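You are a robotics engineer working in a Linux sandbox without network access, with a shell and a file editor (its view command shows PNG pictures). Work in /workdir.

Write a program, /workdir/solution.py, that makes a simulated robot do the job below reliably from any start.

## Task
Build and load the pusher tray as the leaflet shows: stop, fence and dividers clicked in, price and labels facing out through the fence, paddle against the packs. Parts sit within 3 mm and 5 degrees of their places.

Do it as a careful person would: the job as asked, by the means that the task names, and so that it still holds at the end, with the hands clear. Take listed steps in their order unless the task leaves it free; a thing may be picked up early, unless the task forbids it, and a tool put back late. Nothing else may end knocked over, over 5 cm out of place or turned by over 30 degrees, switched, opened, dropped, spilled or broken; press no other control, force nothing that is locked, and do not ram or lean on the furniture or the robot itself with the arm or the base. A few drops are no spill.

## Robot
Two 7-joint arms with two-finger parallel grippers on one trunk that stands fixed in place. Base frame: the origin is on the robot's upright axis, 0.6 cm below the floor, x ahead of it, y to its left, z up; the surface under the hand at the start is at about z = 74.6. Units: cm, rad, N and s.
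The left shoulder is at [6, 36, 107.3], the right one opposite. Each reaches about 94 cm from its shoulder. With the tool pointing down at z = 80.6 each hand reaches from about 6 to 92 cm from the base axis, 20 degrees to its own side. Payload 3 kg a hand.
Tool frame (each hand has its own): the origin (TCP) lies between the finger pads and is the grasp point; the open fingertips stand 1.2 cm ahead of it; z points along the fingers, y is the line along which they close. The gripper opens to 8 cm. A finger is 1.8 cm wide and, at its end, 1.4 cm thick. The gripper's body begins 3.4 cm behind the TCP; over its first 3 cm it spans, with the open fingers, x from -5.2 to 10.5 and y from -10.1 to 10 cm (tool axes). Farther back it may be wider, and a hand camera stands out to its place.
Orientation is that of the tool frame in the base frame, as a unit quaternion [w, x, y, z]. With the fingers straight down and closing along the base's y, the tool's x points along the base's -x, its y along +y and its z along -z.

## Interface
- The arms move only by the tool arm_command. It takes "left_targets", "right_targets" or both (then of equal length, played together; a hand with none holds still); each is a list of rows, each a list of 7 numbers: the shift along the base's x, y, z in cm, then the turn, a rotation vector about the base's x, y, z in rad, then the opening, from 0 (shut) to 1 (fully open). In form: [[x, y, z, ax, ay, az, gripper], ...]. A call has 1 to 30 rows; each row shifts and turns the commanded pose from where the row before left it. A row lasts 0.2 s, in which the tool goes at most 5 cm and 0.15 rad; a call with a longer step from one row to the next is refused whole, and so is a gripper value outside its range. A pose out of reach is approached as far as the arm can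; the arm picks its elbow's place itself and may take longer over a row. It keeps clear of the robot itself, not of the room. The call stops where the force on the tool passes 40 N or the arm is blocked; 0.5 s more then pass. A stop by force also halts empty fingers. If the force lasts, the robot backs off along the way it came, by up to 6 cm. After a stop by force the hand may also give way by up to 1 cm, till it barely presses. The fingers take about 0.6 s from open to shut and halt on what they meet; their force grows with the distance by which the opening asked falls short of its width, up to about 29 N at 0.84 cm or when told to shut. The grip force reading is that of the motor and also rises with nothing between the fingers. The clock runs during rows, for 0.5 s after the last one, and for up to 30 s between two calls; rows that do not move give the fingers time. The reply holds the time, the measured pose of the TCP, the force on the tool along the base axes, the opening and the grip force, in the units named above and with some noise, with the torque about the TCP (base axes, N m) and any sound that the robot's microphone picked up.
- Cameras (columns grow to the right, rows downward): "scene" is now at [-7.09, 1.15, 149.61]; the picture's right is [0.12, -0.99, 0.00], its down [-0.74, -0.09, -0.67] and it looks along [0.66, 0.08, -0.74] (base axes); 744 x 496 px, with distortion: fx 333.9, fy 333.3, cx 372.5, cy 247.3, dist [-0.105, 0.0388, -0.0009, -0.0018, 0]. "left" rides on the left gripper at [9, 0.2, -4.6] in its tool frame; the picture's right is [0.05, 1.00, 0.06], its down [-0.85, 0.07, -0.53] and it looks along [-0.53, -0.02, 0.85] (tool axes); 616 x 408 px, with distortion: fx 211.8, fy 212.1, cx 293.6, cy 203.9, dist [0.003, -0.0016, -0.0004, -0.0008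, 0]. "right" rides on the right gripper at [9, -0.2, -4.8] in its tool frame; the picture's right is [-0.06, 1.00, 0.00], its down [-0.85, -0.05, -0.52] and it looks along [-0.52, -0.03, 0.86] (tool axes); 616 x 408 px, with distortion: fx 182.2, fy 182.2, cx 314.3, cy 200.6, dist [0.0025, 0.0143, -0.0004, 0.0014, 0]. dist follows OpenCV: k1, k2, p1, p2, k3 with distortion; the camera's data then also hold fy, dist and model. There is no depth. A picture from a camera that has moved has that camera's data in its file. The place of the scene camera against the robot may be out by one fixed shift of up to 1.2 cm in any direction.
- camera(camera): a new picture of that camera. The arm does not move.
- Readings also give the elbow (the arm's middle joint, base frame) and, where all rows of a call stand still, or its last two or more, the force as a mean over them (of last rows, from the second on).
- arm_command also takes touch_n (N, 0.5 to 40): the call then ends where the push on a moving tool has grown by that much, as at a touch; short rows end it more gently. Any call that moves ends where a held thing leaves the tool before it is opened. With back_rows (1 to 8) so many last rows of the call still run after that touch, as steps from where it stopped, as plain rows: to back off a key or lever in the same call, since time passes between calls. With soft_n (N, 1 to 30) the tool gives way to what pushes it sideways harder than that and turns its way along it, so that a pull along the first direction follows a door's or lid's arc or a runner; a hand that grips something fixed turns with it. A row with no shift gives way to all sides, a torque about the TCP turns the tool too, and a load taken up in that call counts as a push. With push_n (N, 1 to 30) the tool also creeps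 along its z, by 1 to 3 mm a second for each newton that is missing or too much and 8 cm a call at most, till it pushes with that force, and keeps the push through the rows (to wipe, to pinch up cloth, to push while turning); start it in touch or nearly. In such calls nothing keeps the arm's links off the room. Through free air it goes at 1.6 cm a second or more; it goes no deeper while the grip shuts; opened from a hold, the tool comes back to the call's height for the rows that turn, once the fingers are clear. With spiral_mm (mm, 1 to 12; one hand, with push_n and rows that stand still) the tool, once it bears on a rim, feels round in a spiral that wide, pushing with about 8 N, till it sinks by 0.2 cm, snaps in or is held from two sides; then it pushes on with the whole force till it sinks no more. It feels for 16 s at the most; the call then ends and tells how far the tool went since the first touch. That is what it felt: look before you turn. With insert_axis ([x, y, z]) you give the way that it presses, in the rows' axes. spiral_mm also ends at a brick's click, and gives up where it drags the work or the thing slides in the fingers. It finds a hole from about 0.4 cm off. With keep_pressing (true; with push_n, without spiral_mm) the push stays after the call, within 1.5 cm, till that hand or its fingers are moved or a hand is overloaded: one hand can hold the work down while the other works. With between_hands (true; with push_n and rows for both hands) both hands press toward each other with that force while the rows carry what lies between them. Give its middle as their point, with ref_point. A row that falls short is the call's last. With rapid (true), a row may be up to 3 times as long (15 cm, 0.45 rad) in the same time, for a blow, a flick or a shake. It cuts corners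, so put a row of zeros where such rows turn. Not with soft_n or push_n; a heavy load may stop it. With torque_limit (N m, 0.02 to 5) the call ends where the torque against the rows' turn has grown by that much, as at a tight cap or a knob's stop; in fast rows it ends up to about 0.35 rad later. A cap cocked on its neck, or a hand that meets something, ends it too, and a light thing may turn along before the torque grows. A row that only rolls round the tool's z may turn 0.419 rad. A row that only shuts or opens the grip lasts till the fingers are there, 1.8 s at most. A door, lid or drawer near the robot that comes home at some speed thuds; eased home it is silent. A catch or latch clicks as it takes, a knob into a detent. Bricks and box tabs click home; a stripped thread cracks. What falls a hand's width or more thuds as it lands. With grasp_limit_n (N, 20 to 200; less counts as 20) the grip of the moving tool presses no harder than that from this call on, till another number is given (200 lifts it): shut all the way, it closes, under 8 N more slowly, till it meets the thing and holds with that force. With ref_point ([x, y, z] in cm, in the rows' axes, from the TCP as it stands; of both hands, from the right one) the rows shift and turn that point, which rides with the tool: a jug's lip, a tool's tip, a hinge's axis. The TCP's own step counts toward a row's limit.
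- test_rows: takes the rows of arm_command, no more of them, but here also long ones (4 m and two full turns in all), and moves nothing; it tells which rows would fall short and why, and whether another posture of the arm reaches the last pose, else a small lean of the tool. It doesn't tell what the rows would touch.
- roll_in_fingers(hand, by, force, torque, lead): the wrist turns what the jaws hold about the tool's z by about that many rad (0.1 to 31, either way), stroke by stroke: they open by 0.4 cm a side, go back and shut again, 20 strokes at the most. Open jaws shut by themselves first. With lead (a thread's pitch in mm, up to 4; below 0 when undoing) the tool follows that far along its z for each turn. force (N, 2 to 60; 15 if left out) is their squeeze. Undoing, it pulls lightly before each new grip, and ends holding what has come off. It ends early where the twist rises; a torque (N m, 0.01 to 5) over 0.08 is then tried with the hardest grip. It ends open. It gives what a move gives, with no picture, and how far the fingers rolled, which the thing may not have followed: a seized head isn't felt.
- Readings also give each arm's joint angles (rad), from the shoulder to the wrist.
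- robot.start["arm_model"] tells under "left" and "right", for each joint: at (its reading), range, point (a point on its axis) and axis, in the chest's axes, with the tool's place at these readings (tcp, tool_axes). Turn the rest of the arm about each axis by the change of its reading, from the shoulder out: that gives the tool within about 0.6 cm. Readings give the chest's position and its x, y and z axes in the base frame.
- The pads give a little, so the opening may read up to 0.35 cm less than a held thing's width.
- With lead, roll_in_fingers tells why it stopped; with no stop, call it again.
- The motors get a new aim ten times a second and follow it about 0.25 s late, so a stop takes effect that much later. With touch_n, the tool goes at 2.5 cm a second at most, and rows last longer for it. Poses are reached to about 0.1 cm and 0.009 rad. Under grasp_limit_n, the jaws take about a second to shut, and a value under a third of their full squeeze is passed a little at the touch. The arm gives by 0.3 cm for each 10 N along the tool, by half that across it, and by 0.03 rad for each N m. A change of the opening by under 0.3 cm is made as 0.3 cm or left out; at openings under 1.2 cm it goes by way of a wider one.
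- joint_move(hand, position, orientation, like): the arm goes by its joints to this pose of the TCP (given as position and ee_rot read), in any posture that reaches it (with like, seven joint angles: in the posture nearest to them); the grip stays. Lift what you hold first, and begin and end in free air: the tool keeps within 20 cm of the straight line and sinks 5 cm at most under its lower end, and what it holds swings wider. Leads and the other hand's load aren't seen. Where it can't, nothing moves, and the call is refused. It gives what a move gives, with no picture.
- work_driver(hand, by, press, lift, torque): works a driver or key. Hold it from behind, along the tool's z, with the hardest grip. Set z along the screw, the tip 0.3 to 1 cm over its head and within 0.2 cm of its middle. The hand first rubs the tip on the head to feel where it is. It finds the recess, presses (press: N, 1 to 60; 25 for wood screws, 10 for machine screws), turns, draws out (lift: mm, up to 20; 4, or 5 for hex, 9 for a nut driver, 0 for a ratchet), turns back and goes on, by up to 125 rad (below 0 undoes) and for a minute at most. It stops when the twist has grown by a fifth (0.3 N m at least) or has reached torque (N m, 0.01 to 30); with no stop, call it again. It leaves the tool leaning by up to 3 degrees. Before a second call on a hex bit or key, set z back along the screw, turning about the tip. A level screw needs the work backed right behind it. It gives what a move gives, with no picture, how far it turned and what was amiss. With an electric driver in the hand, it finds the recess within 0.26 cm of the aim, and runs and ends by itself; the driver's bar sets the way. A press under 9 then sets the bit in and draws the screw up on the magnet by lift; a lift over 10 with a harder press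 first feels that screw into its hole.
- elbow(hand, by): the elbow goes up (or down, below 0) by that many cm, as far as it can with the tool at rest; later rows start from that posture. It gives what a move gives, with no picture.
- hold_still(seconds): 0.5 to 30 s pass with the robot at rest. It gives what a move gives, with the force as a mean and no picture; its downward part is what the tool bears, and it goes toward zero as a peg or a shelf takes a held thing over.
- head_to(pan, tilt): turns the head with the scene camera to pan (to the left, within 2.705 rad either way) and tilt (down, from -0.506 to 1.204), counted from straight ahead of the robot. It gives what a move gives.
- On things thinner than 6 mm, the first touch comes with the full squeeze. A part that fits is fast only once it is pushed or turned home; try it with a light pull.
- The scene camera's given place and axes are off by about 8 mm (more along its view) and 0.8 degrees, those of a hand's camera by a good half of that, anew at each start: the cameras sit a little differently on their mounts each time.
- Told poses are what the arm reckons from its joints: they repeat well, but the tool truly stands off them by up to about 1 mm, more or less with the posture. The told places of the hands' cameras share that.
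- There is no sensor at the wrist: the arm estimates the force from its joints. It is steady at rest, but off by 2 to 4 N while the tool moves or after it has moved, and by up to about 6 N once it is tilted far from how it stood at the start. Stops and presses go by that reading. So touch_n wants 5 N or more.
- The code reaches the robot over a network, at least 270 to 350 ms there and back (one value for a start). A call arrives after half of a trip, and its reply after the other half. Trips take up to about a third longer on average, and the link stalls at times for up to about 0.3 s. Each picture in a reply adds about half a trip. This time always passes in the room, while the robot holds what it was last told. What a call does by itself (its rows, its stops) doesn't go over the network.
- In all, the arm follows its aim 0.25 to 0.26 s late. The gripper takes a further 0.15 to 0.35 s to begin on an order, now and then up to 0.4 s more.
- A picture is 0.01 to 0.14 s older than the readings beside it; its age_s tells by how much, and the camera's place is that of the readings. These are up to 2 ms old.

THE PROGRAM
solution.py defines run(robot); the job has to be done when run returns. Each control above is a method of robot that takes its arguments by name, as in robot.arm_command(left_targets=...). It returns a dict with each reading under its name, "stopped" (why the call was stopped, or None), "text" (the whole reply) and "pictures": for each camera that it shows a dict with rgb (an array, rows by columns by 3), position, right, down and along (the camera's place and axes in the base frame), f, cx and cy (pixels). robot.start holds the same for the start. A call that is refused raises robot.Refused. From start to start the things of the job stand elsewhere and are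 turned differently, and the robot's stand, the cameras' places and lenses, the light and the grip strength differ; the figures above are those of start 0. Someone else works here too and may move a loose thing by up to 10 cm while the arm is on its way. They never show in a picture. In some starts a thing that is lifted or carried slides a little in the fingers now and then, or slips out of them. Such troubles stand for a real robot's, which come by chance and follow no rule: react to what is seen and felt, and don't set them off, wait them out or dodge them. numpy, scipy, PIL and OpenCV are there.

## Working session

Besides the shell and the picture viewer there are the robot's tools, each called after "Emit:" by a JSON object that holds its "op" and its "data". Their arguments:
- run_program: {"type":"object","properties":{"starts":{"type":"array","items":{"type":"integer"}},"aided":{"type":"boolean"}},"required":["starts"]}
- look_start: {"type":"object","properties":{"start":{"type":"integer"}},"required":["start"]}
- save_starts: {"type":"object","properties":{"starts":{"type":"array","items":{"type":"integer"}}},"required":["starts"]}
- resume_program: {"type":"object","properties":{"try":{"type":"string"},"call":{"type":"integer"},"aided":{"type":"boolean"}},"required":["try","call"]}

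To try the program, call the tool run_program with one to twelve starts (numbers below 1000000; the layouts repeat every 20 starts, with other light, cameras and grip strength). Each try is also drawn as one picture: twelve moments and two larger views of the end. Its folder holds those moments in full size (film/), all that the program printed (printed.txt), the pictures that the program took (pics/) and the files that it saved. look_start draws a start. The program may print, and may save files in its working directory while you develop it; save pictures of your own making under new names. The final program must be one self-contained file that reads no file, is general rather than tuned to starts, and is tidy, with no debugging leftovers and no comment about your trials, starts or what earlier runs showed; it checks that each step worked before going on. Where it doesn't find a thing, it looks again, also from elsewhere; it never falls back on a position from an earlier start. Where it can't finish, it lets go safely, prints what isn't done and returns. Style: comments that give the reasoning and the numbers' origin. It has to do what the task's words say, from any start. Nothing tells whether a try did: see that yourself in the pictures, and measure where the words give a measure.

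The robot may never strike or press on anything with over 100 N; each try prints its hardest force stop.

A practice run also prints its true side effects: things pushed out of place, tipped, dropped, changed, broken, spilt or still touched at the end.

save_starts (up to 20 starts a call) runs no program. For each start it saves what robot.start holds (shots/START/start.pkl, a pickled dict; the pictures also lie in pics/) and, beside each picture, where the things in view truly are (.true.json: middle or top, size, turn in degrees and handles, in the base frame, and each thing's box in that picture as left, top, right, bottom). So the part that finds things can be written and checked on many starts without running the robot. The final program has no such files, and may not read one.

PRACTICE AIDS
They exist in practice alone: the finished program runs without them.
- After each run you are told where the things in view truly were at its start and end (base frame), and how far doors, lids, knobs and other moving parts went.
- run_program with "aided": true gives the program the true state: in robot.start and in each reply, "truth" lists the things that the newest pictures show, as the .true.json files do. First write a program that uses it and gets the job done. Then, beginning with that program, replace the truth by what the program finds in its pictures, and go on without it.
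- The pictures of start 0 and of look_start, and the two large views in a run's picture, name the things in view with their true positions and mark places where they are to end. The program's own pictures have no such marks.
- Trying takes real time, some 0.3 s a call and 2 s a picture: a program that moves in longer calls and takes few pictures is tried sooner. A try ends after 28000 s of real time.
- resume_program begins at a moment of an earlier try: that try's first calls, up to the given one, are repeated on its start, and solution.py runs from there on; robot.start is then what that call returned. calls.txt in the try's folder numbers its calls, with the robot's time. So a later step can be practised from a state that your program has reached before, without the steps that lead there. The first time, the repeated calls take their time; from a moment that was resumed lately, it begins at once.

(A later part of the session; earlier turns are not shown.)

```bash
cd /workdir && sed -n 1,420p solution.py
```

```text
"""Builds and loads the pusher tray.

The parts are found by fitting models of their shapes and colours to the pictures of all three
cameras, whose small mounting errors are measured on the way. Each part is then picked up, turned
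or passed to the other hand if need be, measured in the fingers against the track, and lowered into
its seat by feel. Fence, stop and dividers are pressed till they are heard to click; the other parts
are checked by eye. A step that goes wrong starts over from what is then seen.
"""
import collections
import copy
import itertools

import cv2
import numpy as np
from scipy.linalg import block_diag
from scipy.spatial import ConvexHull
from scipy.spatial.distance import cdist
from scipy.spatial.transform import Rotation

# ---------------------------------------------------------------------------------------------
# Geometry. Lengths are in cm, angles in rad; a pose is a 4 x 4 matrix.
# ---------------------------------------------------------------------------------------------

X, Y, Z = np.eye(3)
DEG = np.pi / 180


def unit(v):
    v = np.asarray(v, float)
    return v / np.maximum(np.linalg.norm(v, axis=-1, keepdims=True), 1e-12)


def pose(at=(0, 0, 0), axes=np.eye(3)):
    T = np.eye(4)
    T[:3, :3], T[:3, 3] = axes, at
    return T


def shift(x=0.0, y=0.0, z=0.0):
    return pose((x, y, z))


def up(height, T):
    return shift(z=height) @ T


def turn(vector):
    return pose(axes=cv2.Rodrigues(np.array(vector, float))[0])


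def inverse(T):
    return pose(-T[:3, :3].T @ T[:3, 3], T[:3, :3].T)


def carry(T, points):
    return np.asarray(points, float) @ T[:3, :3].T + T[:3, 3]


def step_between(A, B):
    """Shift and rotation vector, along the base's axes, that take pose A to pose B."""
    return np.r_[B[:3, 3] - A[:3, 3], Rotation.from_matrix(B[:3, :3] @ A[:3, :3].T).as_rotvec()]


def stepped(T, step):
    return pose(T[:3, 3] + step[:3], turn(step[3:6])[:3, :3] @ T[:3, :3])


def apart(A, B):
    """Distance and angle between two poses."""
    step = step_between(A, B)
    return np.linalg.norm(step[:3]), np.linalg.norm(step[3:])


def box(x, y, z):
    """Corners of a box; each argument is a (low, high) pair or a half width."""
    return np.array(list(itertools.product(*[(-a, a) if np.isscalar(a) else a for a in (x, y, z)])), float)


def lattice(x, y, z):
    """Points a quarter of a centimetre apart all through such a box."""
    corners = box(x, y, z)
    return box(*[np.linspace(low, high, 1 + int(4 * (high - low))) for low, high in zip(corners[0], corners[-1])])


class Solid:
    """The convex hull of some points."""

    def __init__(self, corners):
        self.corners = np.asarray(corners, float)
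        self.low, self.high = self.corners.min(axis=0), self.corners.max(axis=0)
        hull = ConvexHull(self.corners)
        planes = np.unique(hull.equations.round(6) + 0.0, axis=0)
        self.normals, self.offsets, self.volume = planes[:, :3], planes[:, 3], hull.volume

    def gap(self, points):
        """Distance of points from the solid, below zero inside; exact for a box, else never too long."""
        faces = (points @ self.normals.T + self.offsets).max(axis=-1)
        bounds = np.linalg.norm(points - np.clip(points, self.low, self.high), axis=-1)
        return np.where(bounds > 0, np.maximum(faces, bounds), faces)

    def edges(self):
        """Both ends of each sharp edge, and the normals of its two faces."""
        on = abs(self.corners @ self.normals.T + self.offsets) < 1e-3
        for i, j in itertools.combinations(range(len(self.normals)), 2):
            ends = self.corners[on[:, i] & on[:, j]]
            if len(ends) >= 2:
                order = np.argsort(ends @ np.cross(self.normals[i], self.normals[j]))
                yield ends[order[0]], ends[order[-1]], self.normals[i], self.normals[j]

    def hides(self, eye, points, grown):
        """Whether the line from the eye to each point passes through the solid, grown by so much."""
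        a = self.normals @ eye + self.offsets - grown
        b = points @ self.normals.T + self.offsets - grown
        cut = a / np.where(abs(a - b) < 1e-9, 1e-9, a - b)
        enter = np.where(a > 0, cut, 0).max(axis=1)
        leave = np.where(b > 0, cut, 1).min(axis=1)
        return (enter < leave) & ~((a > 0) & (b > 0)).any(axis=1)


class Shape:
    """A union of solids, with points strung along those of its edges that can show in a picture."""

    def __init__(self, hulls, spacing):
        self.set_solids(hulls)
        rows = []
        ring = (np.arange(24) + 0.37) * np.pi / 12
        for number, (a, b, n1, n2) in enumerate(e for s in self.solids for e in s.edges()):
            count = int(np.linalg.norm(b - a) / spacing)
            along = unit(b - a)
            around = 0.02 * (np.outer(np.cos(ring), n1) + np.outer(np.sin(ring), np.cross(along, n1)))
            points = a + np.outer((np.arange(count) + 0.5) / max(count, 1), b - a)
            # Where two solids meet flush, half or all of a small ring round the edge is inside
            # the union, and there is no edge to be seen.
            inside = (self.gap(points[:, None] + around) < 0).sum(axis=1)
            rows += [np.r_[p, along, n1, n2, number] for p in points[~np.isin(inside, (12, 24))]]
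        rows = np.array(rows)
        self.points, self.along = rows[:, 0:3], rows[:, 3:6]
        self.faces, self.edge = rows[:, 6:12].reshape(-1, 2, 3), rows[:, 12].astype(int)

    def set_solids(self, hulls):
        self.solids = [Solid(h) for h in hulls]
        self.corners = np.vstack([s.corners for s in self.solids])
        self.low, self.high = self.corners.min(axis=0), self.corners.max(axis=0)
        self.middle = (self.low + self.high) / 2
        self.radius = np.linalg.norm(self.corners - self.middle, axis=1).max()

    def scaled(self, scale):
        shape = copy.copy(self)
        shape.set_solids([s.corners * scale for s in self.solids])
        shape.points = self.points * scale
        return shape

    def gap(self, points):
        return np.min([s.gap(points) for s in self.solids], axis=0)

    def hides(self, eye, points, grown):
        return np.any([s.hides(eye, points, grown) for s in self.solids], axis=0)


# ---------------------------------------------------------------------------------------------
# The kit. Sizes are those of a kit whose track is 30 cm long; all of its parts grow and shrink
# together, so one scale, measured on the track, fits them to the kit on the table. Each part's
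# frame has z up as in the finished tray.
# ---------------------------------------------------------------------------------------------

ALL_ROUND = np.zeros(3)
ONE_WAY = [np.eye(4)]
TWO_WAYS = [np.eye(4), turn(np.pi * Z)]

# A patch, seen along the normal, has a higher tint (by about the contrast) than it would after the flip.
Mark = collections.namedtuple("Mark", "patch normal weights contrast flip")


class Kind:
    """A sort of thing.

    body: the solids that it fills. look: those whose edges show, if they differ.
    paint: how strongly it shows its colour, as (hull, shade, normal) in the order of drawing; a
    hull with a normal shows from that side only. plain: whether its whole outline is of that colour.
    blot: the radius over which its colour is averaged in a search.
    ways: the turns that leave it as good as before.
    pinches: where the fingers can take it, as (point, closing axis, width, cost).
    mark: what tells it from itself turned round, where its outline does not.
    """

    def __init__(self, name, colour, body, look=None, paint=None, plain=True, blot=1.3, ways=ONE_WAY,
                 pinches=(), mark=None, spacing=0.3):
        self.name, self.colour, self.plain, self.blot = name, colour, plain, blot
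        self.ways, self.pinches, self.mark = ways, pinches, mark
        self.paint = paint or [(np.array(hull), 1.0, ALL_ROUND) for hull in look or body]
        self.body = Shape(body, spacing)
        self.look = Shape(look, spacing) if look else self.body
        self.rests = list(self.ways_to_rest())

    def ways_to_rest(self):
        """Poses on a level top at z = 0: one for each face of the hull under the centre of mass."""
        solids = self.body.solids
        centre = np.average([s.corners.mean(axis=0) for s in solids], 0, [s.volume for s in solids])
        hull, found = Solid(self.body.corners), []
        for i in np.argsort(hull.normals[:, 2]):
            down, offset = hull.normals[i], hull.offsets[i]
            foot = centre - down * (down @ centre + offset)
            slope = np.linalg.norm(np.cross(hull.normals, down), axis=1)
            steady = (hull.normals @ foot + hull.offsets < 1e-4 - 0.15 * slope).all()
            if steady and not any(carry(way, down) @ old > 0.99 for way in self.ways for old in found):
                found.append(down)
                along = unit(np.cross(Y if abs(down[1]) < 0.7 else Z, -down))
                yield shift(z=-offset) @ pose(axes=[along, np.cross(-down, along), -down])


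def rail(z):
    """The rail's head, tapered at its rear end."""
    outline = [(-12.9, 1.1), (7.5, 1.1), (8.5, 0.7)]
    return np.array([(x, side * y, height) for x, y in outline for side in (-1, 1) for height in z])


def rounded(x, y, cut, z):
    """A box with its upright edges cut off."""
    return np.vstack([box(x, y - cut, z), box(x - cut, y, z)])


SLAB = box(14.98, 6.58, (0.2, 1.2))
TRACK = Kind("track", "dark",
             [box(15, 6.6, (0, 1.2)), box((-12.9, 6), 3.2, (1.2, 1.95)), rail((1.2, 1.95))],
             [SLAB, rail((1.65, 1.95))], [(SLAB, 1.0, ALL_ROUND), (rail((1.95,)), 0.1, Z)], blot=4.0)
PADDLE = Kind("paddle", "red",
              [box((-2.5, -2.1), 3.6, (1.0, 7.2)), box(2.5, 2, (0, 1.2)), box((-0.9, 2.5), 1.5, (1.2, 2.4))],
              pinches=[((-2.3, 0, 6.7), X, 0.4, 0), ((-2.3, 2.6, 5.5), X, 0.4, 1), ((-2.3, -2.6, 5.5), X, 0.4, 1),
                       ((1.5, 0, 2.75), Y, 3.0, 0.5), ((1.5, 0, 1.6), Y, 4.0, 1),
                       ((-1.6, 0, -0.2), Y, 4.0, 1), ((0.3, 0, -0.1), Y, 4.0, 1)])
# Let go on its plate's top edge, some 20 degrees past the balance, the paddle topples onto the plate.
PADDLE_TOPPLING = shift(z=7.12) @ turn(-140 * DEG * Y)
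SPRING = Kind("spring", "red", [box(1.3, 1, 1.3)],
              [[(1.3 * np.cos(a), y, 1.3 * np.sin(a)) for a in np.arange(20) * 18 * DEG for y in (-1, 1)]],
              paint=[(box(0.6, (y, y), 0.6), 0.6, y * Y) for y in (-1, 1)], plain=False,
              ways=[way @ turn(k * 90 * DEG * Y) for way in TWO_WAYS for k in range(4)],
              pinches=[((0, 0, 1.35), Y, 2.0, 0)] + [((0, y, z), X, 2.6, 1) for y in (-0.8, 0.8) for z in (-0.7, 0, 0.7)],
              spacing=0.2)
# Round the card's slot the fence has two walls, and looks twice as blue.
FENCE = Kind("fence", "clear", [box(0.6, 4, (0, 4.4))], ways=TWO_WAYS,
             paint=[(box(0.6, 4, (0, 4.4)), 0.4, ALL_ROUND), (box(0.15, 3.1, (1.4, 4.4)), 0.8, ALL_ROUND)],
             pinches=[((0, y, z), X, 1.2, 0.1 * abs(y)) for y in (-1.5, 0, 1.5) for z in (1.2, 3.2)]
             + [((x, y, 2.2), Z, 4.4, 0.02 * abs(y)) for x in (-1.1, 1.1) for y in (-3, -1.5, 0, 1.5, 3)],
             mark=Mark(lattice(0, 2.6, (3.35, 4.05)), X, (-1, 0, 1), 0.04, shift(z=4.4) @ turn(np.pi * Y)))
STOP = Kind("stop", "yellow", [box(0.8, 4, (0, 1.4)), box(0.8, 1.6, (1.4, 3.4))],
            [box(0.76, 3.96, (0.04, 1.36)), box(0.76, 1.56, (1.36, 3.36))], ways=TWO_WAYS,
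            pinches=[((x, 0, 3.1), Y, 3.2, 0) for x in (-0.9, 0, 0.9)] + [((0, 0, 2.8), X, 1.6, 0)])
# The side with the price has a green band along its top; the back is blank.
CARD = Kind("price card", "green", [box(3, 0.1, (0, 5.4))], plain=False,
            paint=[(box(2.9, (-0.1, -0.1), (3.9, 5.3)), 0.6, -Y)], pinches=[((0, 0, 4.7), Y, 0.2, 0)],
            mark=Mark(lattice(2.6, 0, (4.15, 5.15)), -Y, (-1, 1, 0), 0.12, turn(np.pi * Z)))
DIVIDER = Kind("divider", "green",
               [box(11.5, 0.6, (0, 0.8)), box(8.6, 0.3, (4.5, 5.4)),
                np.vstack([box(11, 0.2, (0.8, 1)), box(10, 0.2, (1, 4.6)), box(9.2, 0.2, (1, 5.3))])],
               ways=TWO_WAYS, spacing=0.4, pinches=[((x, 0, 5.1), Y, 0.6, 0.2 * abs(x)) for x in (-6, -3, 0, 3, 6)]
               + [((x, y, 2.7), Z, 5.4, 0.1 * abs(x)) for x in (-7.5, -5, 5, 7.5) for y in (-1.1, 1.1)])
# A pack is a tub of leaves with a flange. Its label hangs from a white flap on the lid.
PACK_TAPER = 0.5    # it is so much thinner at its foot than at its top
TUB = rounded(3.5, 1.65, 0.5, (0, 9.4))
FLAP, LABEL = box((-3.65, 2.9), (-2.4, 0.15), (9.45, 9.5)), box((-3.65, 2.9), (-2.35, -2.3), (1.4, 9.45))
PACK = Kind("pack", "leaves", [box(4.25, 2.3, (0, 9.5))], [TUB, FLAP, LABEL], plain=False,
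            paint=[(TUB, 0.7, ALL_ROUND), (TUB[TUB[:, 2] > 0], 0.6, Z), (LABEL, 0.15, -Y),
                   (box((-2.8, 2.1), (-2.35, -2.35), (5.6, 7.7)), 0.8, -Y), (FLAP, 0.0, Z)],
            pinches=[((0, 0, 9.2), Y, 4.6, 0)] + [((x, 0, z), Y, 4.6, 3) for x in (-3.1, 3.1) for z in (0.9, 8.6)],
            mark=Mark(lattice(2.4, (-1.6, -0.6), (9.5, 9.5)), Z, (0, 0, 1), 0.45, turn(np.pi * Z)))
SPRING_HOLDER = Kind("spring holder", "blue", [box(6, 2.2, (0, 1.6))], ways=TWO_WAYS)
CARD_HOLDER = Kind("card holder", "blue", [box(4.5, 2, (0, 1.6))],
                   pinches=[((x, 0, 1.7), Y, 4.0, 0) for x in (-4, -3, 3, 4)])
# The leaflet leans back by 30 degrees from the middle of its lower edge. Its nine drawings are
# given as (y, z, half width, half height, darkness).
LEANING = turn(30 * DEG * Y)
PAGE = carry(LEANING, box((0, 0.2), 20.6, (0.1, 31.2)))
DRAWINGS = [(12.7, 22.7, 4.5, 1.7, 1.0), (0.5, 22.7, 3.9, 1.6, 0.5), (-13.5, 21, 4.9, 1.6, 0.45),
            (13, 13, 3.9, 1.6, 0.45), (-1.9, 12.7, 3.5, 1.6, 0.45), (-12.7, 13.8, 3.2, 2.4, 0.7),
            (13.8, 4.8, 2.5, 1.9, 0.8), (-0.3, 5.1, 4.9, 2.5, 1.0), (-14, 4.9, 6.1, 2.5, 0.9)]
LEAFLET = Kind("leaflet", "print", [np.vstack([PAGE * 1.03 - 0.5 * X, box((0, 19.5), 21.4, (0, 0.3))])], [PAGE],
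               [(PAGE, 0.0, -X)] + [(carry(LEANING, box(0, width, height) + (0, y, z)), shade, -X)
                                    for y, z, width, height, shade in DRAWINGS],
               plain=False, blot=7.0, spacing=1.0)


SPRING_IN_HOLDER, CARD_IN_HOLDER = shift(z=2.0), shift(z=0.4)

# Where the leaflet puts each part, in the track's frame: x runs from the fence to the rear.
FACING_OUT = turn(-90 * DEG * Z)
SLAB_TOP, SOCKET_FLOOR, LANE_FLOOR = 1.2, 0.6, 1.95
PADDLE_ENTRY = shift(11.7, 0, SLAB_TOP)     # 0.7 behind the rail's end
PADDLE_BACK = shift(8.3, 0, SLAB_TOP)       # 0.2 before the stop, which leaves room for fingers between the packs
PADDLE_SEAT = shift(3.35, 0, SLAB_TOP)      # 0.2 ahead of the drawing, which leaves air between it and the packs
SPRING_IN_PADDLE = shift(0.85, 0, 2.5)
FENCE_SEAT, STOP_SEAT = shift(-13.8, 0, SOCKET_FLOOR), shift(11.8, 0, SOCKET_FLOOR)
CARD_SEAT = FENCE_SEAT @ shift(z=1.4) @ FACING_OUT
DIVIDER_SEATS = [shift(-1.2, y, SOCKET_FLOOR) for y in (5.4, -5.4)]
PACK_SEATS = [shift(x, 0, LANE_FLOOR) @ FACING_OUT for x in (-10.85, -6.05, -1.35)]
PACK_PITCH, PACK_TO_PADDLE = 4.6, 4.8       # between their middles when they touch
# Where fingertips push the paddle. They push low down, or it would tilt and jam: on its cup; on its plate,
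# just so high that the hand passes over the dividers; and on its spring, just above the stop.
ON_CUP, ON_PLATE, ON_SPRING = (2.5, 0, 1.4), (-2.5, 0, 2.2), (2.0, 0, 3.1)
# How far the spring goes into the paddle, the card into the fence, and a pack past the paddle's top.
CUP_DEPTH, SLOT_DEPTH, LANE_DEPTH = 1.2, 3.0, 6.5


class Thing:
    """One thing on the table, in a hand or in the tray."""

    def __init__(self, kind, scale, at):
        self.kind, self.pose = kind, at
        self.base = None        # the thing that it sits in, if it is not on the bare table
        self.fixtures = {}      # the parts that are clicked into it, each with its seat
        self.resize(scale)

    def resize(self, scale):
        self.scale = scale
        self.body, self.look = self.kind.body.scaled(scale), self.kind.look.scaled(scale)

    def moved(self, at):
        other = copy.copy(self)
        other.pose = at
        return other

    def sized(self, T):
        """A pose given for the nominal kit, for this kit."""
        return pose(T[:3, 3] * self.scale, T[:3, :3])

    def resting(self, rest, spot, angle):
        """Its pose in one of its ways to rest, turned by that angle, with its middle over the spot."""
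        rest = self.sized(rest)
        return pose(spot) @ turn(angle * Z) @ pose(carry(rest, self.body.middle) * [-1, -1, 0]) @ rest

    @property
    def middle(self):
        return carry(self.pose, self.body.middle)

    @property
    def carrier(self):
        """The thing on the table in which this one sits, or else itself."""
        return self.base.carrier if self.base else self

    def gap(self, points):
        return self.body.gap(carry(inverse(self.pose), points))

    def off(self, place):
        """How far the thing's middle is from where it would be at that place, and by what angle."""
        angle = min(apart(self.pose, place @ way)[1] for way in self.kind.ways)
        return np.linalg.norm(self.middle - carry(place, self.body.middle)), angle


# ---------------------------------------------------------------------------------------------
# Seeing. A thing is first found by its colour and outline, then measured by its edges.
# ---------------------------------------------------------------------------------------------


def ramp(value, none, full):
    return np.clip((value - none) / (full - none), 0, 1)


# A colour is a list of tests on the logarithms of red, green and blue, the table's grey being
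# zero: (weights, the value that fails, the value that passes). The first test also tells the
# inside of an outline from the outside.
COLOURS = {
    "red": [((1, -1, 0), 0.3, 0.6), ((1, -1.5, 0.5), 0.15, 0.35)],
    "yellow": [((0, 1, -1), 0.35, 0.65), ((1, -1, 0), 0, 0.1), ((1, -1.5, 0.5), 0.35, 0.15)],
    "green": [((-1, 1, 0), 0.12, 0.32), ((0, 1, -1), -0.05, 0.1)],
    "blue": [((-1, 0, 1), 0.2, 0.45), ((0, -1, 1), 0.05, 0.2)],
    "dark": [((0, -1, 0), 0.2, 0.5), ((-1, 0, 0), 0.2, 0.5), ((-1, 1, 0), 0.4, 0.2)],
    "clear": [((-1, 0, 1), 0, 0.1), ((-1, 0, 1), 0.35, 0.2), ((0, 1, -1), 0.08, 0.02)],
    "leaves": [((-1, 2, -1), 0.03, 0.17), ((1, -1, 0), 0.08, 0.03), ((1, -0.2, -0.8), 0.0, 0.05)],
    "print": [((-1, 0, 0), 0.1, 0.7)],
}


def tint(weights, rgb):
    return np.log(np.maximum(rgb, 0) + 0.04) @ np.float32(weights)


def sample(image, pixels, how=cv2.INTER_LINEAR):
    """Values of an image at pixels given in an array of any shape; zero outside the image."""
    pixels = np.asarray(pixels, np.float32)
    values = cv2.remap(image, pixels.reshape(len(pixels), -1, 2), None, how)
    return values.reshape(pixels.shape[:-1] + image.shape[2:])


class Camera:
    """A lens, and how its true pose differs from the told one."""

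    def __init__(self, name, picture):
        self.name, self.error = name, np.eye(4)
        self.size = np.array(picture["rgb"].shape[1::-1])
        self.focal = np.array([picture["f"], picture.get("fy", picture["f"])])
        self.centre = np.array([picture["cx"], picture["cy"]])
        self.distortion = np.array(picture.get("dist", np.zeros(5)), float)
        # The ray through every fourth pixel.
        pixels = np.stack(np.meshgrid(*[np.arange(1.5, n, 4) for n in self.size]), axis=-1)
        flat = cv2.undistortPointsIter(((pixels - self.centre) / self.focal).reshape(-1, 1, 2), np.eye(3),
                                       self.distortion, None, None, (cv2.TERM_CRITERIA_COUNT, 30, 0))
        self.rays = unit(np.dstack([flat.reshape(pixels.shape), np.ones(pixels.shape[:2])]))
        self.widest = (flat ** 2).sum(axis=-1).max()

    def project(self, points):
        x, y = np.moveaxis(points[..., :2] / np.maximum(points[..., 2:], 1e-2), -1, 0)
        k1, k2, p1, p2, k3 = self.distortion
        r = np.minimum(x * x + y * y, self.widest)      # beyond the corners the polynomial folds back
        gain = 1 + r * (k1 + r * (k2 + r * k3)) + 2 * np.clip(p1 * y + p2 * x, -0.1, 0.1)
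        return np.stack([x * gain + p2 * r, y * gain + p1 * r], axis=-1) * self.focal + self.centre


def told_pose(picture):
    axes = np.transpose([picture["right"], picture["down"], picture["along"]])
    return pose(picture["position"], Rotation.from_matrix(axes).as_matrix())


class View:
    """A picture, balanced to the table's grey, with the robot's own parts masked."""

    def __init__(self, camera, picture, balls, table_points):
        self.camera, self.told = camera, told_pose(picture)
        self.error = np.eye(4)      # of this one picture's pose, on top of the camera's
        rays = camera.rays @ self.pose[:3, :3].T
        # How far the camera sees along each ray before it meets the robot.
        depth = np.full(rays.shape[:2], 999.0)
```

```bash
cd /workdir && cat src/i_job.py
```

```text
# ---------------------------------------------------------------------------------------------
# The job, in the leaflet's order
# ---------------------------------------------------------------------------------------------

TRIES = 16
UNREADABLE = ValueError, IndexError, cv2.error      # what the arithmetic raises on pictures that show nothing of a thing
# How far the task lets a part be off its seat: along the track, across it and in height; and by what angle.
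NEAR_ENOUGH = (0.3, 0.3, 0.3), 5 * DEG


class Job:
    def __init__(self, robot):
        self.robot = robot
        self.room = Room([Arm(robot, name, self.listen) for name in ("left", "right")], 74.2)
        self.eyes = Eyes(robot, self.room)
        self.hands = Hands(self.room, self.eyes)
        self.clicked = False    # whether the part last put in has been heard to click
        self.seats = {}         # each part in the tray, with its seat in its base
        self.homes = {}         # each holder that was moved, with where it stood
        self.surveys = 0

    def listen(self, reply):
        self.clicked |= any(sound in str(reply.get("heard")) for sound in ("snap", "click"))
        for arm in self.room.arms:
            arm.read(reply)
            if arm.holding():
                self.room.move(arm.load, arm.pose @ arm.hold)

    def steps(self):
        return [("find the parts", self.survey),
                ("slide the paddle on", self.fit_paddle),
                ("put the spring in", self.fit_spring),
                ("click the fence in", self.click_in, FENCE, FENCE_SEAT),
                ("click the stop in", self.click_in, STOP, STOP_SEAT),
                ("put the price card in", self.fit_card),
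                ("leave the card's holder where it was", self.put_holder_back),
                ("click the first divider in", self.click_in, DIVIDER, DIVIDER_SEATS[0]),
                ("click the second divider in", self.click_in, DIVIDER, DIVIDER_SEATS[1]),
                ("push the paddle back", self.move_paddle, PADDLE_BACK),
                ("load the front pack", self.load_front_pack),
                ("load the rear pack", self.load_rear_pack),
                ("load the middle pack", self.load_middle_pack),
                ("push the paddle against the packs", self.close_up),
                ("find every part in its place", self.inspect)]

    def attempt(self, step, *arguments):
        """Do a step, starting over from what is then seen whenever it goes wrong. Tells whether it is done."""
        self.room.kept_free = []
        for _ in range(TRIES):
            try:
                self.hands.start_over()
                step(*arguments)
                return True
            except (Trouble, self.robot.Refused, *UNREADABLE) as trouble:
                print(f"Trouble: {trouble}")
                self.hands.back_off()
        return False

    def finish(self):
        """Leave whatever is still held on the table, and take the hands away."""
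        for arm in self.room.arms:
            if arm.load:
                self.hands.get_rid_of_load(arm)
        for arm in self.room.arms:
            self.room.park(arm)

    def survey(self):
        room, eyes = self.room, self.eyes
        for arm in room.arms:       # first above the leaflet's height, wherever it may stand
            arm.go(pose((min(arm.aim[0, 3], 52), arm.aim[1, 3], 112), arm.aim[:3, :3]))
            room.park(arm)
        eyes.find_track_and_leaflet()
        self.surveys += 1
        views = eyes.calibrate(self.surveys - 1)
        page = carry(room.things[1].pose, room.things[1].look.points)
        eyes.find_leaflet([room.things[1].middle], sorted(views, key=lambda view: -view.sees(page).mean())[:7])
        eyes.find_parts(views)
        note("survey", None, None)  # DEV

    def next_part(self, kind):
        """The part of that kind to go on with: one in hand, else the nearest; but one that is stuck can wait for room."""
        room = self.room
        parts = [part for part in room.of_kind(kind) if part not in self.seats]
        return min(parts, key=lambda part: (not room.holder(part), len(room.stuck[part]) > 2, room.track.gap(part.middle)))

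    def lies_in(self, part, base, seat, within=NEAR_ENOUGH):
        off = carry(inverse(base.pose), part.middle) - carry(seat, part.body.middle)
        return not self.room.holder(part) and np.linalg.norm(off / within[0]) < 1 and part.off(base.pose @ seat)[1] < within[1]

    def bring_over(self, part, base, seat, depth):
        """Hold the part above its seat. Gives the arm, and the place, as the part is turned to go there."""
        move = self.hands.fetch(part, lambda: ([base.pose @ seat @ way for way in part.kind.ways], 0))
        seat = min((seat @ way for way in part.kind.ways), key=lambda T: apart(base.pose @ T, move.place)[1])
        self.hands.hold_over(move.arm, base, seat, depth)
        return move.arm, base.pose @ seat

    def put_in(self, part, base, seat, depth, across):
        """Set the part into a seat of that depth, unless it is there already."""
        if not self.lies_in(part, base, seat):
            arm, place = self.bring_over(part, base, seat, depth)
            self.clicked = False
            self.hands.lower_into(arm, place, depth, across)
            self.hands.release(arm, place, base)
        part.base = base

    def check(self, part, base, seat, within=NEAR_ENOUGH):
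        """Make sure that the part is in its seat; before it counts as amiss, it is looked at from more sides."""
        room, eyes = self.room, self.eyes
        part.base = base
        views = [eyes.picture(arm) for arm in room.arms if not arm.parked()]
        for in_doubt in (False, True):
            views += eyes.views_round(part) if in_doubt else []
            seen = eyes.confirm(part, views)
            note("check", part, None, seen, *part.off(base.pose @ seat))  # DEV
            if seen and self.lies_in(part, base, seat, within):
                self.seats[part] = seat
                return
        if not seen:
            room.lost.append(part)
        raise Trouble(f"the {part.kind.name} is not in its seat")

    def fit_paddle(self):
        """Set the paddle down behind the rail, and push it on."""
        room, paddle = self.room, self.room.of_kind(PADDLE)[0]
        entry = paddle.sized(PADDLE_ENTRY)
        in_line = shift(min(room.along(paddle), entry[0, 3]), 0, entry[2, 3])
        self.put_in(paddle, room.track, in_line if self.lies_in(paddle, room.track, in_line) else entry, 0, X)
        self.move_paddle(PADDLE_SEAT)

    def move_paddle(self, seat):
        room, paddle = self.room, self.room.of_kind(PADDLE)[0]
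        seat = paddle.sized(seat)
        if abs(room.along(paddle) - seat[0, 3]) > 0.15:
            self.hands.push_paddle(paddle, seat[0, 3])
        self.check(paddle, room.track, seat)

    def fit_spring(self):
        spring, paddle = self.next_part(SPRING), self.room.of_kind(PADDLE)[0]
        seat = spring.sized(SPRING_IN_PADDLE)
        self.put_in(spring, paddle, seat, CUP_DEPTH, Y)
        self.check(spring, paddle, seat)

    def click_in(self, kind, seat):
        """Set a part into its socket, let go and press it home: in the middle, and if need be toward the ends."""
        part = self.next_part(kind)
        along, across = (X, Y) if kind is DIVIDER else (Y, X)
        self.put_in(part, self.room.track, part.sized(seat), SLAB_TOP - SOCKET_FLOOR, across)
        top = part.body.corners[part.body.corners[:, 2] > part.body.high[2] - 0.01]
        for share in (0, 0.6, -0.6):
            if not self.clicked:
                self.hands.press(part, top.mean(axis=0) + share * (top @ along).max() * along, lambda: self.clicked)
        if not self.clicked:
            part.base = None
            self.room.lost.append(part)
            self.eyes.find_lost()
            # The fence also goes into its socket upside down, and over the dark track its slot doesn't show.
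            if kind is FENCE and self.lies_in(part, self.room.track, part.sized(seat), (1.5, 30 * DEG)):
                part.pose = part.pose @ part.sized(FENCE.mark.flip)
            raise Trouble(f"the {kind.name} did not click")
        self.seats[part] = self.room.track.fixtures[part] = part.sized(seat)
        self.clicked = False

    def fit_card(self):
        room, hands, card = self.room, self.hands, self.next_part(CARD)
        seat = card.sized(CARD_SEAT)
        if card.base and card.base.kind is CARD_HOLDER:
            under_way = room.holder(card.base)
            if not under_way and not self.eyes.read_mark(card):
                room.lost.append(card)
                raise Trouble("the price card is not to be read")
            # A card can't be laid down for the other hand, but it can be taken there in its holder.
            if under_way or not within_one_reach(room, card, room.track.pose @ seat):
                self.homes.setdefault(card.base, card.base.pose)
                hands.set_down(hands.fetch(card.base, lambda: handing_places(room, card, room.track.pose @ seat)))
        self.put_in(card, room.track, seat, SLOT_DEPTH * card.scale, Y)
        self.check(card, room.track, seat)

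    def put_holder_back(self):
        for holder, home in self.homes.items():
            self.hands.set_down(self.hands.fetch(holder, lambda: ([home], 0)))

    def load_pack(self, x, leeway, clear=0.0, beyond=0.0):
        """Stand a pack in the lane within the leeway of x.

        It is lowered at x + clear, off the fence or paddle, and moved to x + beyond.
        """
        pack, track = self.next_part(PACK), self.room.track
        seat, depth = pack.sized(PACK_SEATS[0]), LANE_DEPTH * pack.scale
        seat[0, 3] = x
        within = (leeway, 0.22, 0.3), 4 * DEG       # stricter than the task, while the pack can still be taken out
        if not self.lies_in(pack, track, seat, within):
            arm, place = self.bring_over(pack, track, shift(clear) @ seat, depth)
            self.hands.lower_into(arm, place, depth, Y)
            tool = track.pose @ shift(beyond) @ seat @ inverse(arm.hold)
            tool[2, 3] = arm.pose[2, 3] + 0.08
            arm.go(up(0.15, arm.aim), tool, pace=0.04)
            arm.settle(tool)
            self.hands.release(arm, track.pose @ seat, track)
        self.check(pack, track, seat, within)

    def packs_in_lane(self):
        return sorted((part for part in self.seats if part.kind is PACK), key=self.room.along)

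    def load_front_pack(self):
        # The light track yields, so 2 mm too far bring the pack up to the fence whatever the cameras' error.
        self.load_pack(PACK_SEATS[0][0, 3] * self.room.track.scale, 0.22, clear=0.5, beyond=-0.2)

    def load_rear_pack(self):
        paddle = self.room.of_kind(PADDLE)[0]
        self.load_pack(self.room.along(paddle) - PACK_TO_PADDLE * paddle.scale - 0.05, 0.5, clear=-0.5)

    def load_middle_pack(self):
        """It goes in midway, where the fingers have room; the paddle will bring it to its place."""
        self.load_pack(np.mean([self.room.along(pack) for pack in self.packs_in_lane()]), 3)

    def close_up(self):
        """The paddle can't be pulled back from the packs; so it is stopped short, and measured with the hands away."""
        room, hands, paddle = self.room, self.hands, self.room.of_kind(PADDLE)[0]
        seat = paddle.sized(PADDLE_SEAT)
        arm, tool = hands.push_paddle(paddle, min(seat[0, 3] + 0.45, room.along(paddle) - 0.01))
        stood = room.track.pose
        for _ in range(3):
            if not self.eyes.confirm(paddle, self.eyes.views_round(paddle)) or room.track.off(stood)[0] > 0.4:
                room.lost.append(paddle)
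                raise Trouble("the paddle is not where it was")
            left = room.along(paddle) - seat[0, 3]
            if left < 0.12:
                break
            tool = hands.push_on(arm, tool, -room.track.pose[:3, 0], left)
            room.slide(paddle, seat[0, 3])
        self.check(paddle, room.track, seat)

    def inspect(self):
        """Look over the parts that are not clicked fast."""
        self.seats.update((pack, pack.sized(seat)) for pack, seat in zip(self.packs_in_lane(), PACK_SEATS))
        for part, seat in self.seats.items():
            if part.kind in (SPRING, PACK):
                self.check(part, part.base, seat)


def run(robot):
    job = Job(robot)
    steps = job.steps()
    while steps and job.attempt(*steps[0][1:]):
        steps.pop(0)
    job.room.lost, job.hands.in_the_way = [], None
    job.attempt(job.finish)
    print("Not done: " + "; ".join(name for name, *_ in steps) if steps else "The tray is built and loaded.")
```

```bash
cd /workdir && cat src/h_hands.py
```

```text
# ---------------------------------------------------------------------------------------------
# Handling: taking, carrying, setting down and pressing
# ---------------------------------------------------------------------------------------------

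GENTLE, FIRM = 20, 200      # limits of the grip's force: the least there is, and none
OVER = 2.5          # a load is looked at this far above the highest thing that it is to pass
PROUD = 0.42        # till it is pressed, a part stands up to 0.3 above its socket's floor; on the rim, 0.6


class Hands:
    def __init__(self, room, eyes):
        self.room, self.eyes = room, eyes
        self.misses = collections.Counter()     # how often each part has not gone into its seat
        self.false_alarms = collections.defaultdict(list)   # from where each thing seemed gone, and was not
        self.in_the_way = None      # what is being set aside

    def clear_above(self, tool, least=4):
        """The tool pose raised till the whole hand is above anything that may stand on the table."""
        centres, radii = hand_balls(tool, OPEN)
        return up(max(self.room.table + TALLEST + 0.5 - (centres[..., 2] - radii).min(), least), tool)

    def back_off(self):
        """After a mishap: note what has slipped out, and lift the hands off whatever they are near."""
        room = self.room
        for arm in room.arms:
            if arm.load and not arm.holding():
                room.lost.append(arm.load)
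                arm.load = None
            if not arm.load and arm.width < OPEN - 0.5:
                arm.set_opening(min(arm.width + 1.5, OPEN))
            if arm.pose[2, 3] < room.table + 2 * TALLEST and room.passing_gaps(arm, [arm.pose], arm.joints)[0] < 1:
                arm.feel(up(3.5, arm.aim), step=0.4, force=12)

    def start_over(self):
        """Before a step is tried: find what is lost, and put down what is only held to get it out of the way."""
        self.eyes.find_lost()
        if self.in_the_way and self.room.holder(self.in_the_way):
            self.set_aside(self.in_the_way)
        self.in_the_way = None

    def opening_for(self, tool, thing, width, spare):
        """The widest opening, up to so much more than the thing's width, that its neighbours allow."""
        openings = np.minimum(width + np.linspace(spare, SLACK, 5), OPEN)
        gaps = self.room.gaps_to([t for t in self.room.things if t is not thing], *hand_balls([tool] * 5, openings))
        return openings[np.argmax(gaps >= min(0.4, gaps[-1] - 0.01))]

    def still_there(self, arm, thing):
        """Look whether the thing and its neighbours are as planned; find them again if they are not."""
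        view, planned = self.eyes.picture(arm), thing.pose
        lost = [other for other in self.eyes.strayed(view) if other is not thing.carrier]
        # From some sides a thing's edges hardly show; then its colour has to do.
        if not self.eyes.confirm(thing, [view]) and agreement(thing, [view], self.room.besides(thing)) < 0.6:
            lost.append(thing)
        lost = {other: other.pose for other in lost
                if all(np.linalg.norm(view.eye - eye) > 5 for eye in self.false_alarms[other])}
        distance, angle = thing.off(planned)
        if not lost and distance < 1 and angle < 12 * DEG:
            return True
        self.room.lost += lost
        arm.go(self.clear_above(arm.aim), pace=0.5)
        self.eyes.find_lost()
        for other, before in lost.items():
            if other.off(before)[0] < 1:
                self.false_alarms[other].append(view.eye)
        return False

    def grip(self, thing, move):
        """Shut the fingers on the thing. Tells whether it was still where the move was planned for."""
        room, arm, held = self.room, move.arm, self.room.holder(thing)
        # The hand comes in as steeply as its pads allow, from where the fingertips are 1 cm clear of the thing.
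        closing = move.grasp[:3, 1]
        back = unit(thing.pose[2, :3] - closing * (thing.pose[2, :3] @ closing))
        near = pose(back * max(((thing.body.corners - move.grasp[:3, 3]) @ back).max() + FINGERTIP + 1, 2)) @ move.grasp
        if not held:
            room.park(room.other(arm))
        arm.opening = OPEN
        room.bring(arm, self.clear_above(thing.pose @ near, 1.5), [thing.pose @ move.grasp])
        if not held and not self.still_there(arm, thing):
            return False
        touched = False
        if apart(arm.aim, thing.pose @ near)[0] > 2:
            touched = arm.feel(thing.pose @ near, step=0.5, force=8)
            if not touched and not self.still_there(arm, thing):
                return False
        tool = thing.pose @ move.grasp
        if not touched:
            arm.opening = self.opening_for(tool, thing, move.width, 2.4)
            arm.go(thing.pose @ near, pace=0.3)
            lying = thing.kind is DIVIDER and move.width > 1    # it is so low that the fingers need all the depth there is
            if arm.feel(arm.aim_for(up(-0.5 * lying, tool)), step=0.25):
                touched = arm.pose[2, 3] > tool[2, 3] + 0.35 + 0.3 * lying
                arm.go(up(0.1, arm.aim))
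        if not touched:
            if move.width < 0.7:        # a thin thing is met with the full squeeze, so the jaws get no run-up
                arm.set_opening(1.2)
            arm.set_opening(0, grasp_limit_n=GENTLE if thing.kind is PACK else FIRM)
        note("grip", thing, None, touched, arm.width, move.width, *step_between(tool, arm.pose)[:3])  # DEV
        taper = PACK_TAPER * (thing.kind is PACK)
        if touched or not max(move.width - taper - 0.45, move.width / 3) < arm.width < move.width + 0.2:
            arm.shunned.append(tool)
            room.lost += [] if held else [thing]
            raise Trouble(f"the fingers missed the {thing.kind.name}")
        if taper and (arm.width < move.width - taper / 2) != (move.grasp[2, 3] < thing.body.middle[2]):
            thing.pose = thing.pose @ shift(z=thing.body.high[2]) @ turn(np.pi * Y)     # its ends look much alike
            raise Trouble("by its width, the pack lies the other way up")
        # The jaws have centred and squared the thing between them.
        arm.hold = pose((inverse(arm.pose) @ tool)[:3, 3] * [1, 0, 1]) @ move.hold
        arm.load, arm.gripped, thing.base = thing, arm.width, None
        return True

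    def fetch(self, thing, goals, lift=3.5):
        """Get the thing into a hand that can take it to a goal; goals() gives them and their drawbacks."""
        room = self.room
        for _ in range(10):
            held = room.holder(thing)
            move = plan(room, thing, *goals(), room.movable_for(thing))
            if not move:
                if not held and thing.kind is not CARD:
                    self.nudge(thing)
                raise Trouble(f"there is no way to take the {thing.kind.name} to its place as it lies")
            note("plan", thing, None, plan.cost[0], move.arm.side, move.final, len(move.blockers))  # DEV
            if move.blockers:
                self.set_aside(move.blockers[0])
                continue
            if not held:
                if not self.grip(thing, move):
                    continue
                move.arm.go(up(lift, move.arm.aim), pace=0.2)
                move.arm.check_load()
            if move.final:
                return move
            (self.hand_over if move.taker else self.set_down)(move)
        raise Trouble(f"could not get hold of the {thing.kind.name}")

    def set_aside(self, thing):
        def goals():
            places = self.room.resting_places(thing)
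            return places, [self.room.crowding(thing, T) + 2 * DETOUR * (1 - T[2, 2]) for T in places]     # best upright

        self.in_the_way = thing
        self.set_down(self.fetch(thing, goals))
        self.in_the_way = None

    def get_rid_of_load(self, arm):
        """Leave the load on a free spot, or failing that on whatever is under it."""
        try:
            self.set_aside(arm.load)
        except Trouble:
            if arm.load:
                arm.feel(up(self.room.table - arm.aim[2, 3], arm.aim), step=0.3)
                self.release(arm, arm.load.pose)

    def tool_for(self, arm, place, short=0.2):
        """The tool pose that puts the load at that place, or little short of it, however it now sits in the fingers."""
        tool, grasp = place @ inverse(arm.hold), Grasps([(inverse(arm.hold), arm.width - SLACK / 2, 0)])
        costs = grasp_costs(self.room, arm.load, grasp, [up(short, place)])
        if np.isinf(costs[0, self.room.arms.index(arm), 0]) or apart(arm.pose, tool)[1] > 25 * DEG:
            raise Trouble(f"the {arm.load.kind.name} does not sit in the fingers as planned")
        return tool

    def set_down(self, move):
        room, arm, thing = self.room, move.arm, move.arm.load
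        tool = move.place @ inverse(arm.hold)
        room.bring(arm, up(OVER, tool), [tool])
        self.eyes.measure_load(arm, self.eyes.views_at_hand(arm, arm.load), with_track=False)
        tool = self.tool_for(arm, move.place, short=1.5)
        room.make_way(arm, [tool])
        arm.go(up(OVER - 0.5, tool), pace=0.3)
        if not arm.feel(up(0.5, tool), step=0.3):
            arm.feel(arm.aim_for(up(-1.5, tool)))
        note("down", thing, None, arm.pose[2, 3] - tool[2, 3])  # DEV
        if arm.pose[2, 3] > tool[2, 3] + 1.5:
            arm.shunned.append(tool)
            raise Trouble(f"something lies where the {thing.kind.name} was to be set down")
        self.release(arm, move.place)
        if thing.kind is PADDLE and move.place[2, 2] < -0.5:    # it has toppled
            self.eyes.locate(thing)

    def hand_over(self, move):
        arm, thing = move.arm, move.arm.load
        self.room.bring(arm, move.place @ inverse(arm.hold))
        if not self.eyes.measure_load(arm, self.eyes.views_at_hand(arm, arm.load), with_track=False):
            arm.shunned.append(arm.pose)
            raise Trouble(f"the {thing.kind.name} is not to be made out in the fingers")
        self.grip(thing, move.taker)
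        arm.load = None
        arm.set_opening(OPEN)
        arm.go(arm.aim @ shift(z=-7), pace=0.3)

    def release(self, arm, place, base=None):
        """Let go of the load, which then lies at that place, and take the hand up."""
        arm.check_load()
        thing, arm.load = arm.load, None
        thing.base = base
        self.room.move(thing, place)
        arm.set_opening(self.opening_for(arm.pose, thing, arm.width, 1.6))
        self.lift_off(arm)

    def lift_off(self, arm):
        arm.go(up(2, arm.aim), pace=0.15)
        self.room.make_way(arm, [self.clear_above(arm.aim)])
        arm.go(self.clear_above(arm.aim), pace=0.5)

    def hold_over(self, arm, base, seat, depth):
        """Bring the load above its seat in the base, and measure both with both hands' cameras."""
        room, eyes, watcher = self.room, self.eyes, self.room.other(arm)
        for _ in range(3):
            tool = base.pose @ seat @ inverse(arm.hold)
            room.bring(arm, up(depth + OVER, tool), [up(depth, tool), tool])
            views = eyes.views_at_hand(arm, arm.load)
            if not eyes.confirm(room.track, views):
                eyes.search(room.track, eyes.area(room.track.middle, 14, 14, 1), views)
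            elif not eyes.measure_load(arm, views, with_track=True):
                watcher.shunned.append(watcher.pose)
            elif np.linalg.norm((base.pose @ seat @ inverse(arm.hold) - tool)[:2, 3]) < 3:
                if base is not room.track:
                    eyes.confirm(base, views)
                return
        raise Trouble(f"the {arm.load.kind.name} is not to be made out in the fingers")

    def lower_into(self, arm, place, depth, across):
        """Lower the load, by feel, that deep between its guides to its place.

        If it has landed on their rim more than once, it is tried a little aside along across, its own axis.
        """
        load = arm.load
        aside = (0, 0, 0.12, -0.12, 0.24, -0.24)[self.misses[load] % 6]
        tool = pose(aside * place[:3, :3] @ across) @ self.tool_for(arm, place)
        self.room.make_way(arm, [up(depth, tool), up(depth / 2, tool), tool])
        arm.go(up(depth + OVER - 0.5, tool), pace=0.3)

        def height():
            arm.check_load()
            return arm.pose[2, 3] - tool[2, 3]

        touched = arm.feel(arm.aim_for(up(depth + 0.5, tool)), step=0.4)
        if not touched:
            arm.settle(up(depth + 0.5, tool))
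            touched = depth > 1.5 and (arm.feel(arm.aim_for(up(depth - 0.7, tool)))
                                       or arm.feel(arm.aim_for(up(0.5, tool)), step=0.35))
        touched = touched or arm.feel(arm.aim_for(up(-0.8, tool)))
        note("lower", load, None, aside, *step_between(tool, arm.pose)[:3], touched)  # DEV
        if PROUD < height() < depth + 0.35:     # any higher, it must have slid down in the fingers
            self.wiggle(arm)
            arm.feel(up(-height() - 0.5, arm.aim))
            note("wiggled", load, None, *step_between(tool, arm.pose)[:3])  # DEV
        if height() > PROUD or height() < -0.35 and self.misses[load] < 2:
            self.misses[load] += 1
            arm.go(up(max(depth + 0.6 - height(), 0.5), arm.aim), pace=0.15)
            raise Trouble(f"the {load.kind.name} does not go into its seat")

    def wiggle(self, arm):
        """Friction can hold a part on the bevel of its seat: circle and twist by a millimetre, under about 3 N."""
        about, twist = pose(arm.load.middle), 0.12 / arm.load.body.radius
        start = up(-0.12, arm.aim)
        arm.go(*[shift(0.12 * np.cos(a), 0.12 * np.sin(a)) @ about @ turn(twist * np.sin(1.5 * a) * Z) @ inverse(about) @ start
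                 for a in np.arange(0, 720, 45) * DEG], start)

    def reach(self, thing, options):
        """Choose where the shut fingertips go, from options (their poses in a frame, that frame's path, drawback).

        Gives the arm, and the tool's poses along the path.
        """
        room, choices, loose = self.room, [], self.room.movable_for(thing)
        moving_too = [t for t in room.things if t.base is thing or thing.kind is PADDLE and t.kind is PACK and t.base]
        for grasps, path, drawback in options:
            costs = drawback + sum(grasp_costs(room, thing, grasps, places, movable, slant=0.7).max(axis=0, initial=0)
                                   for places, movable in ((path[:1], loose), (path[1:], loose + moving_too)))
            costs += [[np.dot(apart(arm.pose, path[0] @ T), (0.002, 0.1)) for T in grasps.tools] for arm in room.arms]
            arm, grasp = np.unravel_index(costs.argmin(), costs.shape)
            choices.append((costs.min(), room.arms[arm], [T @ grasps.tools[grasp] for T in path]))
        cost, arm, tools = min(choices, key=lambda choice: choice[0], default=[np.inf] * 3)
        note("reach", thing, None, cost)  # DEV
        if np.isinf(cost):
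            raise Trouble(f"no hand can get at the {thing.kind.name}")
        for pack in room.blockers(loose, hand_balls(tools, SLACK)):
            self.set_aside(pack)
        return arm, tools

    def touch(self, arm, tools):
        """Set the shut fingertips down at the first of these tool poses. Tells how much too high they met something."""
        arm.opening = 0
        self.room.bring(arm, up(OVER, tools[0]), tools)
        if not arm.feel(arm.aim_for(up(0.5, tools[0])), step=0.4):
            arm.feel(arm.aim_for(up(-0.8, tools[0])))
        note("touch", None, None, *step_between(tools[0], arm.pose)[:3])  # DEV
        return arm.pose[2, 3] - tools[0][2, 3]

    def push_paddle(self, paddle, to):
        """Push the paddle along the rail to that x. Gives the arm, and the tool's pose when it touches the paddle."""
        room, eyes, track = self.room, self.eyes, self.room.track
        side = np.sign(room.along(paddle) - to)
        point = ON_PLATE if side < 0 else ON_SPRING if any(t.base is paddle for t in room.things) else ON_CUP
        path = [paddle.pose, track.pose @ shift(to, 0, SLAB_TOP * track.scale)]
        arm, tools = self.reach(paddle, [(Grasps(pushes_on(paddle, point)), path, 0)])
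        arm.opening = 0
        room.bring(arm, self.clear_above(tools[0]), tools)
        if not eyes.confirm(paddle, eyes.views_at_hand(arm, paddle)):
            room.lost.append(paddle)
        tool = paddle.pose @ inverse(path[0]) @ tools[0]
        room.make_way(arm, [up(5, tool), *tools])
        if room.lost or apart(tool, tools[0])[0] > 1 or arm.feel(arm.aim_for(tool), step=0.4):
            arm.shunned.append(tool)
            raise Trouble("the paddle is not where it was")
        slack, stood = RUN_UP, track.pose
        # The track is so light that a paddle that sticks would take it along unfelt: each stroke is checked by eye.
        for most in (2.5, 4, 4, 4, 4, 4):
            left = side * (room.along(paddle) - to)
            if left < 0.06:
                break
            stroke, before = min(left - 0.3 * (left > 0.6) - 0.3 * slack, most), arm.pose
            arm.feel(arm.aim_for(pose(-side * (slack + stroke) * track.pose[:3, 0]) @ before), min(stroke / 4, 0.25) + 0.05, 12)
            expected = paddle.moved(pose(step_between(before, arm.pose)[:3] + side * slack * track.pose[:3, 0]) @ paddle.pose)
            views = eyes.views_at_hand(arm, paddle) if room.other(arm).parked() else [eyes.picture(a) for a in room.arms]
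            eyes.confirm(track, views)
            room.slide(paddle, room.along(expected))
            seen, slack = eyes.confirm(paddle, views), 0
            note("pushed", paddle, None, stroke, side * (room.along(paddle) - to), *arm.force)  # DEV
            if not seen or side * (room.along(paddle) - to) > left - stroke + 1:
                room.lost.append(paddle)
                break
            # The hand hides too much of the track's ends for a small shift of theirs to be believed.
            expected.pose = paddle.pose
            room.move(track, stood)
            room.slide(paddle, room.along(expected))
        tool = pose(-side * slack * track.pose[:3, 0]) @ arm.pose
        arm.go(pose(side * (RUN_UP - slack) * track.pose[:3, 0]) @ arm.aim, pace=0.1)
        self.lift_off(arm)
        if room.lost:
            raise Trouble("the paddle does not slide along the rail")
        return arm, tool

    def push_on(self, arm, tool, way, stroke):
        """Go back to the tool pose at which a push ended, and push that way by that stroke. Gives the new such pose."""
        start = pose(-RUN_UP * way) @ tool
        arm.opening = 0
        self.room.bring(arm, self.clear_above(start), [start])
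        if arm.feel(arm.aim_for(start), step=0.4):
            raise Trouble("the fingertips do not get behind the paddle")
        arm.settle(start)
        for _ in range(8):      # a move may end a millimetre too far, so each takes only a share of what is left
            left = stroke - step_between(tool, arm.pose)[:3] @ way
            if left < 0.05 or arm.feel(pose(0.65 * left * way) @ arm.aim, 0.15, 12):
                break
        tool = arm.pose
        arm.go(arm.aim_for(start), pace=0.1)
        self.lift_off(arm)
        return tool

    def nudge(self, thing):
        """Tip up a thing that the fingers can't get round, or drag it into the open."""
        self.room.lost.append(thing)
        self.room.stuck[thing].append(thing.middle)
        arm, tools = self.reach(thing, nudges(self.room, thing))
        self.touch(arm, tools)
        arm.go(*[up(-0.3, stepped(arm.aim, step_between(tools[0], T))) for T in tools], pace=0.15)     # with about 8 N
        note("nudged", thing, None, *apart(tools[0], tools[-1]), *arm.force)  # DEV
        arm.go(arm.aim @ shift(z=-3), pace=0.2)
        arm.go(self.clear_above(arm.aim), pace=0.5)

    def press(self, thing, point, clicked):
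        """Press on a point of the thing's top, harder and harder till clicked()."""
        arm, tools = self.reach(thing, [(presses_on(pose(point)), [thing.pose], 0)])
        height, tool = self.touch(arm, tools), arm.aim
        if abs(height) < 0.45:
            # The arm gives about 1 cm for 28 N, so each step adds some 6 N; the robot stops at 40 N.
            for _ in range(7):
                if clicked() or arm.force[2] > 32 or arm.go(up(-0.22, arm.aim)):
                    break
        note("pressed", thing, None, clicked(), *arm.force, *step_between(tool, arm.pose)[:3])  # DEV
        arm.go(up(1, tool), pace=0.15)
        arm.go(self.clear_above(tool), pace=0.5)
```

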